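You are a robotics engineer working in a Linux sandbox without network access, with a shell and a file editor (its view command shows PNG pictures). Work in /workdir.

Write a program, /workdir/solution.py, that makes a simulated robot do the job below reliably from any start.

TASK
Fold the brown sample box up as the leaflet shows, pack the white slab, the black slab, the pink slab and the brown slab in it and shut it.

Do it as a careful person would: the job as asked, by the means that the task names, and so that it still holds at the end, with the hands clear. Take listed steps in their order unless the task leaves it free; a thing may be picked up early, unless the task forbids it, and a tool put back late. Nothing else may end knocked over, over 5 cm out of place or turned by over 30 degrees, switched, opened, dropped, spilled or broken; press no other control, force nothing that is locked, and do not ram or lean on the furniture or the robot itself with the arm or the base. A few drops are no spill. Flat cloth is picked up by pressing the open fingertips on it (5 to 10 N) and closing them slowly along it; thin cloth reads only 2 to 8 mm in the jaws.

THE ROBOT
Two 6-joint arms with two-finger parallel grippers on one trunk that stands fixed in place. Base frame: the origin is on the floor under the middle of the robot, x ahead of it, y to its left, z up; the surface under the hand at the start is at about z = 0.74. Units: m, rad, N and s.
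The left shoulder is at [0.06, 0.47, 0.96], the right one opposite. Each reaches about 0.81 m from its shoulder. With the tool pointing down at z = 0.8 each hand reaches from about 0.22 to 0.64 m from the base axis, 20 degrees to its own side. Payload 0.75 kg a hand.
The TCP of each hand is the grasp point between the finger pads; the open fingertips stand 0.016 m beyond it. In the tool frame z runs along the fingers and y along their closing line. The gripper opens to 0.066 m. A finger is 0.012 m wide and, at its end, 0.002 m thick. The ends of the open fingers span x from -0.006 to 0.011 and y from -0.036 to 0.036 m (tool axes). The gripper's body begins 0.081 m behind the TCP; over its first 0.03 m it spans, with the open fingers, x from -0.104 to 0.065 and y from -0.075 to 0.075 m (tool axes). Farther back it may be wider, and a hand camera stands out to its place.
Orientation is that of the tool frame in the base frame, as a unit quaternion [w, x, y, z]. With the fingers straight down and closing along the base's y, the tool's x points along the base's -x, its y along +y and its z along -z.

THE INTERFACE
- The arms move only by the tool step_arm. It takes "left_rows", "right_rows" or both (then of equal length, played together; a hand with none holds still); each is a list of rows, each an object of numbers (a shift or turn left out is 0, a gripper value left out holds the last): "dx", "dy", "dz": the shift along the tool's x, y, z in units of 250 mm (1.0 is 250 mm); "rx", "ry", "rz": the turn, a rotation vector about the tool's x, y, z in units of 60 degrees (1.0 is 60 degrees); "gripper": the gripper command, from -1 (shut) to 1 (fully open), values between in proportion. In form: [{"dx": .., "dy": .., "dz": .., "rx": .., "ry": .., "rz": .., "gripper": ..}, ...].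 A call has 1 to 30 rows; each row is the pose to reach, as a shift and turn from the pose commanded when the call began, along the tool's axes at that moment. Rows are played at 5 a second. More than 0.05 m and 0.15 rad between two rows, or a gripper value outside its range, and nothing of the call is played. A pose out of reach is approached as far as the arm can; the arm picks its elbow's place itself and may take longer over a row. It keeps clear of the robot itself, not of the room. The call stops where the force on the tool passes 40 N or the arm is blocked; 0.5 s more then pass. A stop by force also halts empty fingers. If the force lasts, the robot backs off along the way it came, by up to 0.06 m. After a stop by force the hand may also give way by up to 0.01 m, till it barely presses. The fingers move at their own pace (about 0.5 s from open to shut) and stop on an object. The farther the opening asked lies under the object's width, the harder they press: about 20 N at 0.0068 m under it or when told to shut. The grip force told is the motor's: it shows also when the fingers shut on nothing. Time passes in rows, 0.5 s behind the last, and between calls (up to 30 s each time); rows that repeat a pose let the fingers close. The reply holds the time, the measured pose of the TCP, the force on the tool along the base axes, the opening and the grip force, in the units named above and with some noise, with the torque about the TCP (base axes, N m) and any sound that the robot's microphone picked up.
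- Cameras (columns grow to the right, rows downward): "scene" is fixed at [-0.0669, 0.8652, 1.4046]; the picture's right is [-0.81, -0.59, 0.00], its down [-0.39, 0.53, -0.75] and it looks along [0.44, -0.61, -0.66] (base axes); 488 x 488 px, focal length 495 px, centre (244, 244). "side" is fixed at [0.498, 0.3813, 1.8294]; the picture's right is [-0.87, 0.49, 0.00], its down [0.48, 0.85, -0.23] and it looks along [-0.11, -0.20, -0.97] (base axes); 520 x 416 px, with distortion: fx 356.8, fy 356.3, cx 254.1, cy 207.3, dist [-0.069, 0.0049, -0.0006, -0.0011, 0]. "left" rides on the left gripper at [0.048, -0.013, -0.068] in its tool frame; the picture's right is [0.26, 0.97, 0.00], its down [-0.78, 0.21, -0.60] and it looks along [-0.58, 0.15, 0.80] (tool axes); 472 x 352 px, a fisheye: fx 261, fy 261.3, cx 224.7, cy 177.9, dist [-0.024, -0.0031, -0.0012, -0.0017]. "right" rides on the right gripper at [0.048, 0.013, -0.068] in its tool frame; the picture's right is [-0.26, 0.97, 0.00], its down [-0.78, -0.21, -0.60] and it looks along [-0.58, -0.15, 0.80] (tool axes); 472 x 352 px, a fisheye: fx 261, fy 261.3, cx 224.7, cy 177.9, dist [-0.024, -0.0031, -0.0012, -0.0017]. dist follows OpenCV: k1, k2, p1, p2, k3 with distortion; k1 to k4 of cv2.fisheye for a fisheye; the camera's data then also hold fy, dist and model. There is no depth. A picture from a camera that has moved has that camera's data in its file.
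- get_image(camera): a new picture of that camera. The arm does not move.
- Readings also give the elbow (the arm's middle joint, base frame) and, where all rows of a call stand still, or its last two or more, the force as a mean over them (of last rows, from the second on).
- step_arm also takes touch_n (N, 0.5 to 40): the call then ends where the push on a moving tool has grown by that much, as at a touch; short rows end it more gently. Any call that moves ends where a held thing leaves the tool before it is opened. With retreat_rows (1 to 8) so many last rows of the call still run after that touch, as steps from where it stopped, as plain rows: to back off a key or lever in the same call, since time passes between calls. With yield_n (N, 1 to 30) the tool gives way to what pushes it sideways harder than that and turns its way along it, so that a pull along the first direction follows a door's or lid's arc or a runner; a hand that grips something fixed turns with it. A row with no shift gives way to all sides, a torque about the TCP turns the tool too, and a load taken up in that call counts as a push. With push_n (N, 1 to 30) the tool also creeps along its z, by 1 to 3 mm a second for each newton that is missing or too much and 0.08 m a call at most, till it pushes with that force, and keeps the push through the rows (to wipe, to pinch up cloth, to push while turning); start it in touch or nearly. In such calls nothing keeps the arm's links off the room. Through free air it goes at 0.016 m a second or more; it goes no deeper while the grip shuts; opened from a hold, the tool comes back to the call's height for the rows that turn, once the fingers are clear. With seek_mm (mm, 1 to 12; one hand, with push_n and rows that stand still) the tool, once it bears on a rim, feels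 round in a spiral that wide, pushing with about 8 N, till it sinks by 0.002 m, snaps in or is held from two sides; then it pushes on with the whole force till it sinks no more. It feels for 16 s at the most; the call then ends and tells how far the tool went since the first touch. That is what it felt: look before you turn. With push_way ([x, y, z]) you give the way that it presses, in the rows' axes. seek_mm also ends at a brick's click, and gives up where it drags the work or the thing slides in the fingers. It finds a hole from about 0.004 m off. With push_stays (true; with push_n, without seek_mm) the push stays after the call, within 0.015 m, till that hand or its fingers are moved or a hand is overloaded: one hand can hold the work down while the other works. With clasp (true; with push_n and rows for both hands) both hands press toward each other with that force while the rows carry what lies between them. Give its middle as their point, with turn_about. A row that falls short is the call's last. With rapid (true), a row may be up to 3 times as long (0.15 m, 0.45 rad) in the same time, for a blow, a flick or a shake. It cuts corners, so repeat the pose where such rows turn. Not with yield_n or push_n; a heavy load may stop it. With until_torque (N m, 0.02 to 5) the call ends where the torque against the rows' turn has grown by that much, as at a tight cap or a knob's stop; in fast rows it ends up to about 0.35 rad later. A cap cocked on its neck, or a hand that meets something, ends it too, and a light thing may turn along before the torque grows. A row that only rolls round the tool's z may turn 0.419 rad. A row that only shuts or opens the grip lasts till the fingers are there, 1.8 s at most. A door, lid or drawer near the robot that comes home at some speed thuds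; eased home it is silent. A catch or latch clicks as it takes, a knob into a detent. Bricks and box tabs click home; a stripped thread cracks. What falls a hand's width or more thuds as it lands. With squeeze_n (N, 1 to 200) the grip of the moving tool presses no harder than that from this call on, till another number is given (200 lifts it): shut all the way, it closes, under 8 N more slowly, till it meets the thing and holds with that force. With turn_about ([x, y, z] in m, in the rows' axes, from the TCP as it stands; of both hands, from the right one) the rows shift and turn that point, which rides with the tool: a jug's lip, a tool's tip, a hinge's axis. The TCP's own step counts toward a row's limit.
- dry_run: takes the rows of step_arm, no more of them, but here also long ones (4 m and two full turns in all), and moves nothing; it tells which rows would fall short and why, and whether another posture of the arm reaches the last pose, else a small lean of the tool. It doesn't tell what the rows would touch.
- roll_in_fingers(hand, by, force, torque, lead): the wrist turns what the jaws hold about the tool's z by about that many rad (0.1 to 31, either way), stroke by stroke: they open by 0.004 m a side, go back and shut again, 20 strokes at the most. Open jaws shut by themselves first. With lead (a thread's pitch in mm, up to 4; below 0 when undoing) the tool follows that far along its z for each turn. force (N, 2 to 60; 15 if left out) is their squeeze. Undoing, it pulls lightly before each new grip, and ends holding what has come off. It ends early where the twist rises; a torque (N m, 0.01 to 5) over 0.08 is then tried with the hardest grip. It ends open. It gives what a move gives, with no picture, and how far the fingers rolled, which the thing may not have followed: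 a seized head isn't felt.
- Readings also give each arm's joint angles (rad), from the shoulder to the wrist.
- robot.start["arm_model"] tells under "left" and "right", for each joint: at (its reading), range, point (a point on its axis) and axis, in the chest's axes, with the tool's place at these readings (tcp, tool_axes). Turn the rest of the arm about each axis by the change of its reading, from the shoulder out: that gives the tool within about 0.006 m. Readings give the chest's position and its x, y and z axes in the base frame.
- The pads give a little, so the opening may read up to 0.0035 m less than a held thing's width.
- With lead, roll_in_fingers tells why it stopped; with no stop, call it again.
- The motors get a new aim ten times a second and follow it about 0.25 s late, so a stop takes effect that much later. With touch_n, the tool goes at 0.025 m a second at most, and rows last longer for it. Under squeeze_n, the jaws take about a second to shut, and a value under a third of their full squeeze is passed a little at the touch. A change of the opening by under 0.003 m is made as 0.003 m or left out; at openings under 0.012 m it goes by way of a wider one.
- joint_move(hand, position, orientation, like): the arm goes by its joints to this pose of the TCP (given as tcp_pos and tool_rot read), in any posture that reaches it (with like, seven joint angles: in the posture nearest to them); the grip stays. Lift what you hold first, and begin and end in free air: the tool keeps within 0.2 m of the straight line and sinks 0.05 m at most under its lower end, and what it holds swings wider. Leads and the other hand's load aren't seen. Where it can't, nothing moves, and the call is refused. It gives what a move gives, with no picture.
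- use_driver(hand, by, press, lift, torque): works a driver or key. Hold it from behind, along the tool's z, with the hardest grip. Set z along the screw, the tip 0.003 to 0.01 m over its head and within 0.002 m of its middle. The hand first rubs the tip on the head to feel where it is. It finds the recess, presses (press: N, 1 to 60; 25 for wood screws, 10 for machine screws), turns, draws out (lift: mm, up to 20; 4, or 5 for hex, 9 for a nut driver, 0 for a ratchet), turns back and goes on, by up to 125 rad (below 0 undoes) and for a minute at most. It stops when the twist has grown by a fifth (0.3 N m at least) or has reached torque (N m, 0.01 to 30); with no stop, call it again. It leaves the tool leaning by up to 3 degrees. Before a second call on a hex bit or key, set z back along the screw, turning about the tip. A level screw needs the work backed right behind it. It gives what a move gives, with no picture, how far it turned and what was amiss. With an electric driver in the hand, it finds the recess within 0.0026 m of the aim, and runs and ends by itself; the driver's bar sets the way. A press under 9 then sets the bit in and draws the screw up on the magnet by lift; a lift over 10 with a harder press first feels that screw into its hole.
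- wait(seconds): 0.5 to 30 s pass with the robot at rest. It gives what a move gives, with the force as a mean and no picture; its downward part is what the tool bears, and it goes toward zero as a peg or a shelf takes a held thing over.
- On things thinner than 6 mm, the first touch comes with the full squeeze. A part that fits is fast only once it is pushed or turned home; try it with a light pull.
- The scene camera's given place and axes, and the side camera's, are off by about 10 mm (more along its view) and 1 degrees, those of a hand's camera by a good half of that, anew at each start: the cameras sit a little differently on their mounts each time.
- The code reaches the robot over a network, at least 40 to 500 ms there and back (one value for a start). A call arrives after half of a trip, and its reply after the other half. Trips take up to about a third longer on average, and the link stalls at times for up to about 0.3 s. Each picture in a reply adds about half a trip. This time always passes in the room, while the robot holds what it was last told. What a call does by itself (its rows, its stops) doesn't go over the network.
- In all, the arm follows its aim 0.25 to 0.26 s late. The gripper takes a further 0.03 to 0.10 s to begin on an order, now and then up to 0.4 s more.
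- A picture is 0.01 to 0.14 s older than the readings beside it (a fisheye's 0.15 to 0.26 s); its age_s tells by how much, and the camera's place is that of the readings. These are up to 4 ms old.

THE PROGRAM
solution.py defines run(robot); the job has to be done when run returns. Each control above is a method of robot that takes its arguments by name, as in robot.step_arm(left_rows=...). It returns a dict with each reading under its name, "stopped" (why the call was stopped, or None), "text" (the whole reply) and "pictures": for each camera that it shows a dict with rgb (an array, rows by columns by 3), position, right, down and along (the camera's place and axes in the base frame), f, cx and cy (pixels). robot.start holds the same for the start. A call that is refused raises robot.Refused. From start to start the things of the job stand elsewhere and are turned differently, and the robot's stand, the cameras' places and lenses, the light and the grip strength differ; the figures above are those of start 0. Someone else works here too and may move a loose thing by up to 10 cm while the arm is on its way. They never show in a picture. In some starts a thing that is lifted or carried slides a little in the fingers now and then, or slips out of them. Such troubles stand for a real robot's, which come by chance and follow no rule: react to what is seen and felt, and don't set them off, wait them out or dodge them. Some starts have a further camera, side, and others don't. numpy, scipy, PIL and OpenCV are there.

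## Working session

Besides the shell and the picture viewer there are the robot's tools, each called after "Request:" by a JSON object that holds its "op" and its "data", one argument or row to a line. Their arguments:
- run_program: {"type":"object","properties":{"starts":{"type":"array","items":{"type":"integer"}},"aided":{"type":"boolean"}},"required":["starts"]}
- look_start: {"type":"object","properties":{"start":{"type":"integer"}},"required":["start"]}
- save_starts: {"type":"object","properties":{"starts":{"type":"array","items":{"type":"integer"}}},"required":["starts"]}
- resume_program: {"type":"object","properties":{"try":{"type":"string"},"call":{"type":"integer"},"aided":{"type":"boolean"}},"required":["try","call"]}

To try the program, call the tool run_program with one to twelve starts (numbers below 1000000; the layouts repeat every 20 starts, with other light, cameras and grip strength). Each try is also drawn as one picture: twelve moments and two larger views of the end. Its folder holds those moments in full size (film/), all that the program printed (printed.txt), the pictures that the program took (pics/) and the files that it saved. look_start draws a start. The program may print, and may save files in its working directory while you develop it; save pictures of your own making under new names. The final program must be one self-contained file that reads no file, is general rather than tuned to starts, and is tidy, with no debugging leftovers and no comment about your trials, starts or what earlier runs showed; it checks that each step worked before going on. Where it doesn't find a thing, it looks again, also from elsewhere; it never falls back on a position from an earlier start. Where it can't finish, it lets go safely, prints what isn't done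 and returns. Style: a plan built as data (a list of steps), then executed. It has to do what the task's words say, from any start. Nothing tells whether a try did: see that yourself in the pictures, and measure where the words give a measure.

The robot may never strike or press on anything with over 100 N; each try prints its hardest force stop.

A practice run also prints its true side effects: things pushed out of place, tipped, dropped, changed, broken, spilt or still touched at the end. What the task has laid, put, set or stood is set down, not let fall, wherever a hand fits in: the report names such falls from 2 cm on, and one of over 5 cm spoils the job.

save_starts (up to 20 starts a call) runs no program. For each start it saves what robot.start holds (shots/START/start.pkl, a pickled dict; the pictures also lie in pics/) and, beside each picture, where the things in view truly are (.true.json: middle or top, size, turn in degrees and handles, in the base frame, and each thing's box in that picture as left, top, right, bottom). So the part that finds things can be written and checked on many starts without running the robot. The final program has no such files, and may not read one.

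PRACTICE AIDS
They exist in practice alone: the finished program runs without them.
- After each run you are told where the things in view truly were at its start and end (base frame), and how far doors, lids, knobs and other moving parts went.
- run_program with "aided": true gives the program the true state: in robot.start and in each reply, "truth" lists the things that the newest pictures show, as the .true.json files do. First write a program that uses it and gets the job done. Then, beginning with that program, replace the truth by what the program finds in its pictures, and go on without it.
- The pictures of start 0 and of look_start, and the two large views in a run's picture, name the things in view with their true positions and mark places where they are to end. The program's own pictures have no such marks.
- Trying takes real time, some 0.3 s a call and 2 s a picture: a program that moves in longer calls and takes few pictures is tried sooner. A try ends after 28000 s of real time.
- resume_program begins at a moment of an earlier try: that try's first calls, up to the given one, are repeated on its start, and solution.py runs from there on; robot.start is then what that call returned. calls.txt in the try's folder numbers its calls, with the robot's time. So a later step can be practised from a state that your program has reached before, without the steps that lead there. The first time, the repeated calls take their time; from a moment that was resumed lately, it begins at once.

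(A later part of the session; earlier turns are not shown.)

```bash
cd /workdir; ls src dev runs | head -150; wc -l src/*.py
```

```text
dev:
007_start11.pkl
007_start4.pkl
all.py
armerr.py
armfit.py
avg.npz
b.py
b.sh
cam.py
chroma.py
dry.py
exp.py
exp_a.py
exp_b.py
exp_c.py
exp_d.py
exp_e.py
exp_f.py
exp_fric.py
exp_g.py
explib.py
fingfit.py
kin.py
lg.py
m.py
motion.py
motion_old.py
outline.py
parts.txt
prim.py
src_before_job
t_cal.py
t_fold.py
t_start.py
t_top.py
vis0.py
vision.py

runs:
002_start0
003_start0
003_start1
004_start1
005_start1
006_start11
007_start11
007_start4
008_start11
009_start11
010_start11
011_start11
012_start11
013_start11
014_start11
015_start11
016_start11
017_start11
018_start11
019_start11
020_start11
021_start11
022_start11
023_start11
024_start11
025_start11
026_start11
027_start11
028_start11
029_start11
030_start11
031_start11
032_start11
033_start11
034_start11
035_start11
036_start11
037_start11
038_start11
039_start11
040_start11
041_start11
042_start11
043_start11
044_start11
045_start11
046_start11
047_start11
048_start11
048_start4
049_start11
049_start2
049_start4
049_start7

src:
a_kin.py
b.py
b_motion.py
body_close.txt
body_x.txt
c_box.py
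d_vision.py
dev.py
f_scripts.py
g_work.py
h_job.py
i_plan.py
lib.py
mk.sh
t_all.py
t_col.py
t_dry.py
t_first.py
t_job.py
t_joint.py
t_jump.py
t_p2.py
t_pick.py
t_place.py
t_shut.py
t_slab.py
t_stand.py
t_sur.py
x_exp.py
x_run.py
x_seq.py
   138 src/a_kin.py
    12 src/b.py
   220 src/b_motion.py
   160 src/c_box.py
   323 src/d_vision.py
   121 src/dev.py
   332 src/f_scripts.py
   128 src/g_work.py
   265 src/h_job.py
    78 src/i_plan.py
    15 src/lib.py
    25 src/t_all.py
    12 src/t_col.py
     9 src/t_dry.py
     6 src/t_first.py
    18 src/t_job.py
    24 src/t_joint.py
     8 src/t_jump.py
     5 src/t_p2.py
    20 src/t_pick.py
    15 src/t_place.py
    11 src/t_shut.py
    18 src/t_slab.py
    18 src/t_stand.py
    25 src/t_sur.py
     1 src/x_exp.py
    50 src/x_run.py
    12 src/x_seq.py
  2069 total
```

```bash
cd /workdir/src; cat a_kin.py b_motion.py
```

```text
"""Folds the sample box as its leaflet shows, packs the four slabs and shuts the lid.

The left hand does the folding; the right hand brings each slab within its reach. The job is a list of steps (PLAN).
Each step is a script of moves, worked out from a model of the box that is fitted to the hand camera's pictures, and
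each is checked in new pictures before the next begins. Lengths are in m; the angles of creases are in degrees.
"""
import math
import re
from collections import Counter, namedtuple
from functools import partial
from itertools import product
from types import SimpleNamespace

import cv2
import numpy as np
from scipy.ndimage import gaussian_filter1d, minimum_filter1d
from scipy.optimize import least_squares
from scipy.spatial.transform import Rotation

EX, EY, EZ = np.eye(3)
NONE = np.zeros(3)
HANDS = ("left", "right")
TABLE = 0.740


class Failed(Exception):
    """A try at a step went wrong."""


class NoRoom(Failed):
    """The arm cannot do a thing where the thing stands."""


class Lost(Exception):
    """A thing cannot be found."""


# ---------------------------------------------------------------- geometry

def rot(v):
    return Rotation.from_rotvec(v).as_matrix()


def rotvec(R):
    return Rotation.from_matrix(R).as_rotvec()


def turn(axis, degrees):
    return rot(np.asarray(axis, float) * math.radians(degrees))


def Rx(a):
    c, s = math.cos(a), math.sin(a)
    return np.array([[1, 0, 0], [0, c, -s], [0, s, c]])


def Ry(a):
    c, s = math.cos(a), math.sin(a)
    return np.array([[c, 0, s], [0, 1, 0], [-s, 0, c]])


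def Rz(a):
    c, s = math.cos(a), math.sin(a)
    return np.array([[c, -s, 0], [s, c, 0], [0, 0, 1]])


def unit(v):
    return np.asarray(v, float) / np.linalg.norm(v)


def flat(xy, z=0.0):
    return np.array([xy[0], xy[1], z])


def wrapped(angle, period=2 * math.pi):
    return (angle + period / 2) % period - period / 2


# ---------------------------------------------------------------- the arms' kinematics

SHOULDER = {"left": np.array([0.06, 0.47, 0.96]), "right": np.array([0.06, -0.47, 0.96])}
SIGNS = {"left": np.array([-1, 1, 1, -1, 1, -1]), "right": np.array([1, 1, 1, 1, 1, 1])}
UPPER, FORE, HAND, CRANK = 0.3059, 0.300, 0.1997, 0.1959
LIMITS = np.array([[-3.05, 3.05], [-1.81, 1.22], [0.04, 3.10], [-3.05, 3.05], [-1.83, 2.19], [-3.05, 3.05]])


def chain(hand, q):
    """TCP place, tool axes, and the joints' points and axes; q: six angles in the right arm's signs."""
    R1 = Rz(q[0])
    shoulder = SHOULDER[hand]
    elbow = shoulder + R1 @ Ry(q[1] + CRANK)[:, 2] * UPPER
    R3 = R1 @ Ry(q[1] + q[2])
    wrist = elbow + R3[:, 2] * FORE
    R4 = R3 @ Rz(q[3])
    R6 = R4 @ Ry(q[4]) @ Rz(q[5])
    points = np.array([shoulder, shoulder, elbow, wrist, wrist, wrist])
    axes = np.array([EZ, R1[:, 1], R1[:, 1], R3[:, 2], R4[:, 1], R6[:, 2]])
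    return wrist + R6[:, 2] * HAND, R6, points, axes


def fk(hand, q):
    return chain(hand, q)[:2]


def jacobian(hand, q):
    p, _, points, axes = chain(hand, q)
    return np.vstack([np.cross(axes, p - points).T, axes.T])


def ik(hand, p, R):
    """The two elbow-up postures that give a pose, whatever the joints' ranges; none if it is too far away."""
    w = p - R[:, 2] * HAND - SHOULDER[hand]
    d = np.linalg.norm(w)
    if not 0.1 < d < UPPER + FORE - 0.002:
        return []
    q0 = math.atan2(w[1], w[0])
    lean = math.atan2(math.hypot(w[0], w[1]), w[2])
    q1 = lean - math.acos((UPPER ** 2 + d * d - FORE ** 2) / (2 * UPPER * d)) - CRANK
    q2 = math.pi - math.acos((UPPER ** 2 + FORE ** 2 - d * d) / (2 * UPPER * FORE)) + CRANK
    M = (Rz(q0) @ Ry(q1 + q2)).T @ R
    q4 = math.atan2(math.hypot(M[0, 2], M[1, 2]), M[2, 2])
    q3, q5 = math.atan2(M[1, 2], M[0, 2]), math.atan2(M[2, 1], -M[2, 0])
    return [np.array([q0, q1, q2, q3, q4, q5]),
            np.array([q0, q1, q2, wrapped(q3 + math.pi), -q4, wrapped(q5 + math.pi)])]


def leeway(q):
    """How far the postures keep from the ends of the joints' ranges."""
    return np.minimum(q - LIMITS[:, 0], LIMITS[:, 1] - q).min()


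def joints_of(reply, hand):
    return np.delete(np.array(reply[hand + "_joint angles"], float), 2) * SIGNS[hand]


def pose_of(reply, hand):
    w, x, y, z = reply[hand + "_tool_rot"]
    return np.array(reply[hand + "_tcp_pos"], float), Rotation.from_quat([x, y, z, w]).as_matrix()


# ---------------------------------------------------------------- moving

TIP, TIP_X, OPEN = 0.016, 0.0027, 0.066
SAG = np.array([0.0005, -0.019, -0.006, 0.0, 0.0, 0.0])
FRICTION = np.array([0.003, 0.0165, 0.0085, 0.0033, 0.0045, 0.0038])
STIFFNESS = np.array([80.0, 180.0, 330.0, 20.0, 50.0, 20.0])
ROW_KEYS = ("dx", "dy", "dz", "rx", "ry", "rz")
FINGERS = np.array([(TIP_X, y, TIP) for y in (-0.003, 0.003)] + list(product((-0.02, 0.025), (-0.021, 0.021), [-0.04])))
GRIPPER = np.array([(0.06, 0, -0.06)] + list(product((-0.104, 0.065), (-0.075, 0.075), (-0.081, -0.111))))
NEAREST_X, PLATFORM_TOP, FARTHEST_X = 0.188, 0.868, 0.575

# A pose of the tool, with the jaws' gap and the force that the fingertips are to press down with.
Pose = namedtuple("Pose", "p R gap press", defaults=(0.0,))
# Poses to pass through: the longest step and turn per row, the squeeze, whether the jaws are to wait for the arm,
# and the range that the gap has to lie in afterwards.
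Move = namedtuple("Move", "path step turn squeeze in_step holds", defaults=(0.025, 0.11, 200, False, None))
Row = namedtuple("Row", "q gap press side command")


def between(a, b, step, angle):
    """Poses from a to b, without a."""
    w = rotvec(b.R @ a.R.T)
    n = max(1, math.ceil(max(np.linalg.norm(b.p - a.p) / step, np.linalg.norm(w) / angle,
                             abs(b.press - a.press) / 5) - 1e-6))
    return [Pose(a.p + (b.p - a.p) * s, rot(w * s) @ a.R, a.gap + (b.gap - a.gap) * s,
                 a.press + (b.press - a.press) * s) for s in np.arange(1, n + 1) / n]


def hull(pose):
    """Points round the gripper, the two fingertips first."""
    return np.vstack([FINGERS + np.sign(FINGERS) * EY * pose.gap / 2, GRIPPER]) @ pose.R.T + pose.p


def on_platform(pose):
    """How far the gripper would reach into the robot's own platform."""
    x, _, z = hull(pose).T
    return max(0, np.max(np.minimum(NEAREST_X - x, PLATFORM_TOP - z)))


def cramped(pose):
    """How far the gripper would reach into the table, or into where the leaflet may stand."""
    x, y, z = hull(pose).T
    return max(0, TABLE + 0.003 - z[2:].min(), np.max(np.minimum(x - FARTHEST_X - 0.35 * (z - TABLE), y + 0.03)))


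class Arm:
    """One arm's aim, and the command that makes its soft joints come to rest on that aim."""

    def __init__(self, hand, reply, world):
        self.hand, self.world = hand, world
        self.read(reply)
        self.bias, self.fix = np.zeros(6), (np.eye(3), NONE)
        self.last = self.row(Row(self.q, self.gap, 0.0, np.zeros(6), None), self.q, self.gap, 0.0)

    def read(self, reply):
        self.q = joints_of(reply, self.hand)
        self.gap = reply[self.hand + "_finger_gap"]

    def pose_at(self, q, gap, press=0.0):
        """Where the tool truly is when the joints read q."""
        error = self.world.x[self.hand]
        p, R = fk(self.hand, q + error[:6])
        return Pose(self.fix[0] @ (p + error[6:]) + self.fix[1], self.fix[0] @ R, gap, press)

    @property
    def aim(self):
        return self.pose_at(*self.last[:3])

    def postures(self, pose):
        error = self.world.x[self.hand]
        return [q - error[:6] for q in ik(self.hand, self.fix[0].T @ (pose.p - self.fix[1]) - error[6:],
                                          self.fix[0].T @ pose.R)]

    def solve(self, pose, near):
        q = min(self.postures(pose), key=lambda q: np.sum(wrapped(q - near) ** 2), default=None)
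        if q is None:
            raise Failed("the %s hand cannot reach %s" % (self.hand, pose.p.round(3)))
        return near + wrapped(q - near)

    def bend(self, pose, q):
        """The joints that come nearest to the pose with the forearm's roll as it is in q."""
        q, free, weight = q.copy(), [0, 1, 2, 4, 5], np.array([100.0] * 3 + [1.0] * 3)
        for _ in range(5):
            here = self.pose_at(q, pose.gap)
            miss = np.r_[pose.p - here.p, rotvec(pose.R @ here.R.T)] * weight
            q[free] += np.linalg.lstsq(jacobian(self.hand, q)[:, free] * weight[:, None], miss, rcond=None)[0]
        return q

    def follow(self, poses, start):
        """The joints along the poses; where the wrist comes straight, it passes through instead of whirling."""
        qs = [start]
        for pose in poses:
            qs.append(self.solve(pose, qs[-1]))
        bends = np.array(qs)[:, 4]
        if np.abs(bends).min() > 0.13 and bends[0] * bends[-1] > 0:
            return qs[1:]
        end = min(self.postures(poses[-1]), key=lambda q: abs(wrapped(q[3] - start[3])))
        roll = wrapped(end[3] - start[3]) * np.clip(abs(end[4]) / 0.1 - 1, 0, 1)
        share = np.cumsum([np.linalg.norm(a[:3] - b[:3]) + 1e-6 for a, b in zip(qs, qs[1:])])
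        qs = [start]
        for pose, s in zip(poses, share / share[-1]):
            qs.append(self.bend(pose, np.r_[qs[-1][:3], start[3] + roll * s, qs[-1][4:]]))
        return qs[1:]

    def track(self, move, pose, q):
        """The poses and joints of a move's rows, spaced more closely if a joint would have to hurry."""
        def spaced(factor):
            poses = [p for a, b in zip([pose] + move.path, move.path)
                     for p in between(a, b, move.step / factor, move.turn / factor)]
            return poses, self.follow(poses, q)

        poses, qs = spaced(1)
        hurry = np.abs(np.diff([q] + qs, axis=0)).max() / 0.25
        return (poses, qs) if hurry < 1 else spaced(min(4, 2 * hurry))

    def awkwardness(self, moves, start):
        """How badly the moves suit the arm when it begins them in this posture."""
        poses, qs = [moves[0].path[0]], [start]
        try:
            for move in moves:
                more_poses, more_qs = self.track(move, poses[-1], qs[-1])
                poses, qs = poses + more_poses, qs + more_qs
        except Failed:
            return math.inf
        qs = np.array(qs)
        if leeway(qs) < 0.03:
            return math.inf
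        astray = max(np.linalg.norm(self.pose_at(q, 0).R - pose.R) for q, pose in zip(qs, poses))
        barred = max(on_platform(Pose(*fk(self.hand, q), pose.gap)) for q, pose in zip(qs, poses))
        return (2000 * barred + 100 * max(map(cramped, poses)) + 10 * astray + 5 * max(0, 0.3 - leeway(qs))
                + 2 * max(0, 0.35 - np.abs(qs[:, 4]).min()) + 5 * max(0, 0.5 - qs[:, 2].min())
                + 0.2 * np.abs(qs[:, 3]).max() + 0.1 * np.abs(qs[:, 5]).max())

    def easiest(self, scripts, easy=0.0):
        """The awkwardness, index and first posture of the first easy list of moves, or else of the easiest."""
        best = (math.inf, None, None)
        for index, moves in enumerate(scripts):
            for q in self.postures(moves[0].path[0]):
                best = min(best, (self.awkwardness(moves, q), index, q), key=lambda option: option[0])
            if best[0] < easy:
                break
        return best

    def row(self, last, q, gap, press):
        side = np.clip(last.side + (q - last.q) / 0.002, -1, 1)
        load = jacobian(self.hand, q).T @ np.r_[-EZ, np.cross(fk(self.hand, q)[1][:, 2] * TIP, -EZ)] * press
        return Row(q, gap, press, side, fk(self.hand, q + SAG + FRICTION * side + self.bias + load / STIFFNESS))

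    def rows(self, move):
        rows = [self.last]
        for pose, q in zip(*self.track(move, self.aim, self.last.q)):
            old = rows[-1]
            for count in range(max(1, math.ceil(np.abs(q - old.q).max() / 0.25)), 100):
                new = [old]
                for s in np.arange(1, count + 1) / count:
                    new.append(self.row(new[-1], *(a + (b - a) * s for a, b in zip(old, (q, pose.gap, pose.press)))))
                if all(np.linalg.norm(a.command[0] - b.command[0]) < 0.04
                       and np.linalg.norm(rotvec(a.command[1] @ b.command[1].T)) < 0.14 for a, b in zip(new, new[1:])):
                    break
            rows += new[1:]
        if move.in_step:
            return [row._replace(gap=before.gap) for before, row in zip(rows, rows[1:] + rows[-1:])]
        return rows[1:]

    def trim(self, gain=0.8):
        """In free air: learns what is left between aim and reading."""
        self.bias = self.bias + gain * np.clip(self.last.q - self.q, -0.04, 0.04) * (np.abs(self.last.side) > 0.9)


class Body:
    """Moves the arms."""

    def __init__(self, robot, world):
        self.robot, self.reply = robot, robot.start
        self.arms = {hand: Arm(hand, robot.start, world) for hand in HANDS}

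    def call(self, control, **arguments):
        try:
            self.reply = getattr(self.robot, control)(**arguments)
        except self.robot.Refused as refusal:
            raise Failed(str(refusal))
        for arm in self.arms.values():
            arm.read(self.reply)
        return self.reply

    def play(self, hand, move):
        """Makes the move; it has failed if the arm is stopped or the jaws do not hold what they should."""
        arm = self.arms[hand]
        rows, restarts = arm.rows(move), 0
        while rows:
            p0, R0 = arm.last.command
            part = [dict(zip(ROW_KEYS, np.r_[R0.T @ (p - p0) / 0.25, rotvec(R0.T @ R) / math.radians(60)].tolist()),
                         gripper=float(np.clip(2 * gap / OPEN - 1, -1, 1))) for _, gap, _, _, (p, R) in rows[:30]]
            reply = self.call("step_arm", squeeze_n=move.squeeze, **{hand + "_rows": part})
            short = re.search(r"out of reach.*", reply["text"])
            trouble = reply["stopped"] or (short and short.group(0))
            found = re.search(r"row (\d+)", reply["stopped"] or "")
            done = min(int(found.group(1)), len(part)) if found else len(part)
            arm.last, rows = rows[done - 1], rows[done - bool(trouble):]
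            if trouble:
                arm.last = arm.last._replace(q=arm.q, press=0.0, command=pose_of(reply, hand))
                restarts += 1
                if move.holds or "left the tool" not in trouble or restarts > 4:
                    raise Failed(trouble)
        if move.holds and not move.holds[0] < arm.gap < move.holds[1]:
            raise Failed("the %s hand's jaws stand at %.1f mm" % (hand, arm.gap * 1000))

    def travel(self, hand, q):
        """Goes through free air to a posture, straight in the joints."""
        arm = self.arms[hand]
        row = arm.row(arm.last, q, arm.last.gap, 0.0)
        reply = self.call("joint_move", hand=hand, position=row.command[0].tolist(),
                          orientation=np.roll(Rotation.from_matrix(row.command[1]).as_quat(), 1).tolist(),
                          like=np.insert(q * SIGNS[hand], 2, 0).tolist())
        arm.last = row
        if reply["stopped"] or np.abs(wrapped(arm.q - q)).max() > 0.3:
            arm.last = row._replace(q=arm.q, command=pose_of(reply, hand) if reply["stopped"] else row.command)
            raise Failed(reply["stopped"] or "the %s arm took another posture" % hand)
```

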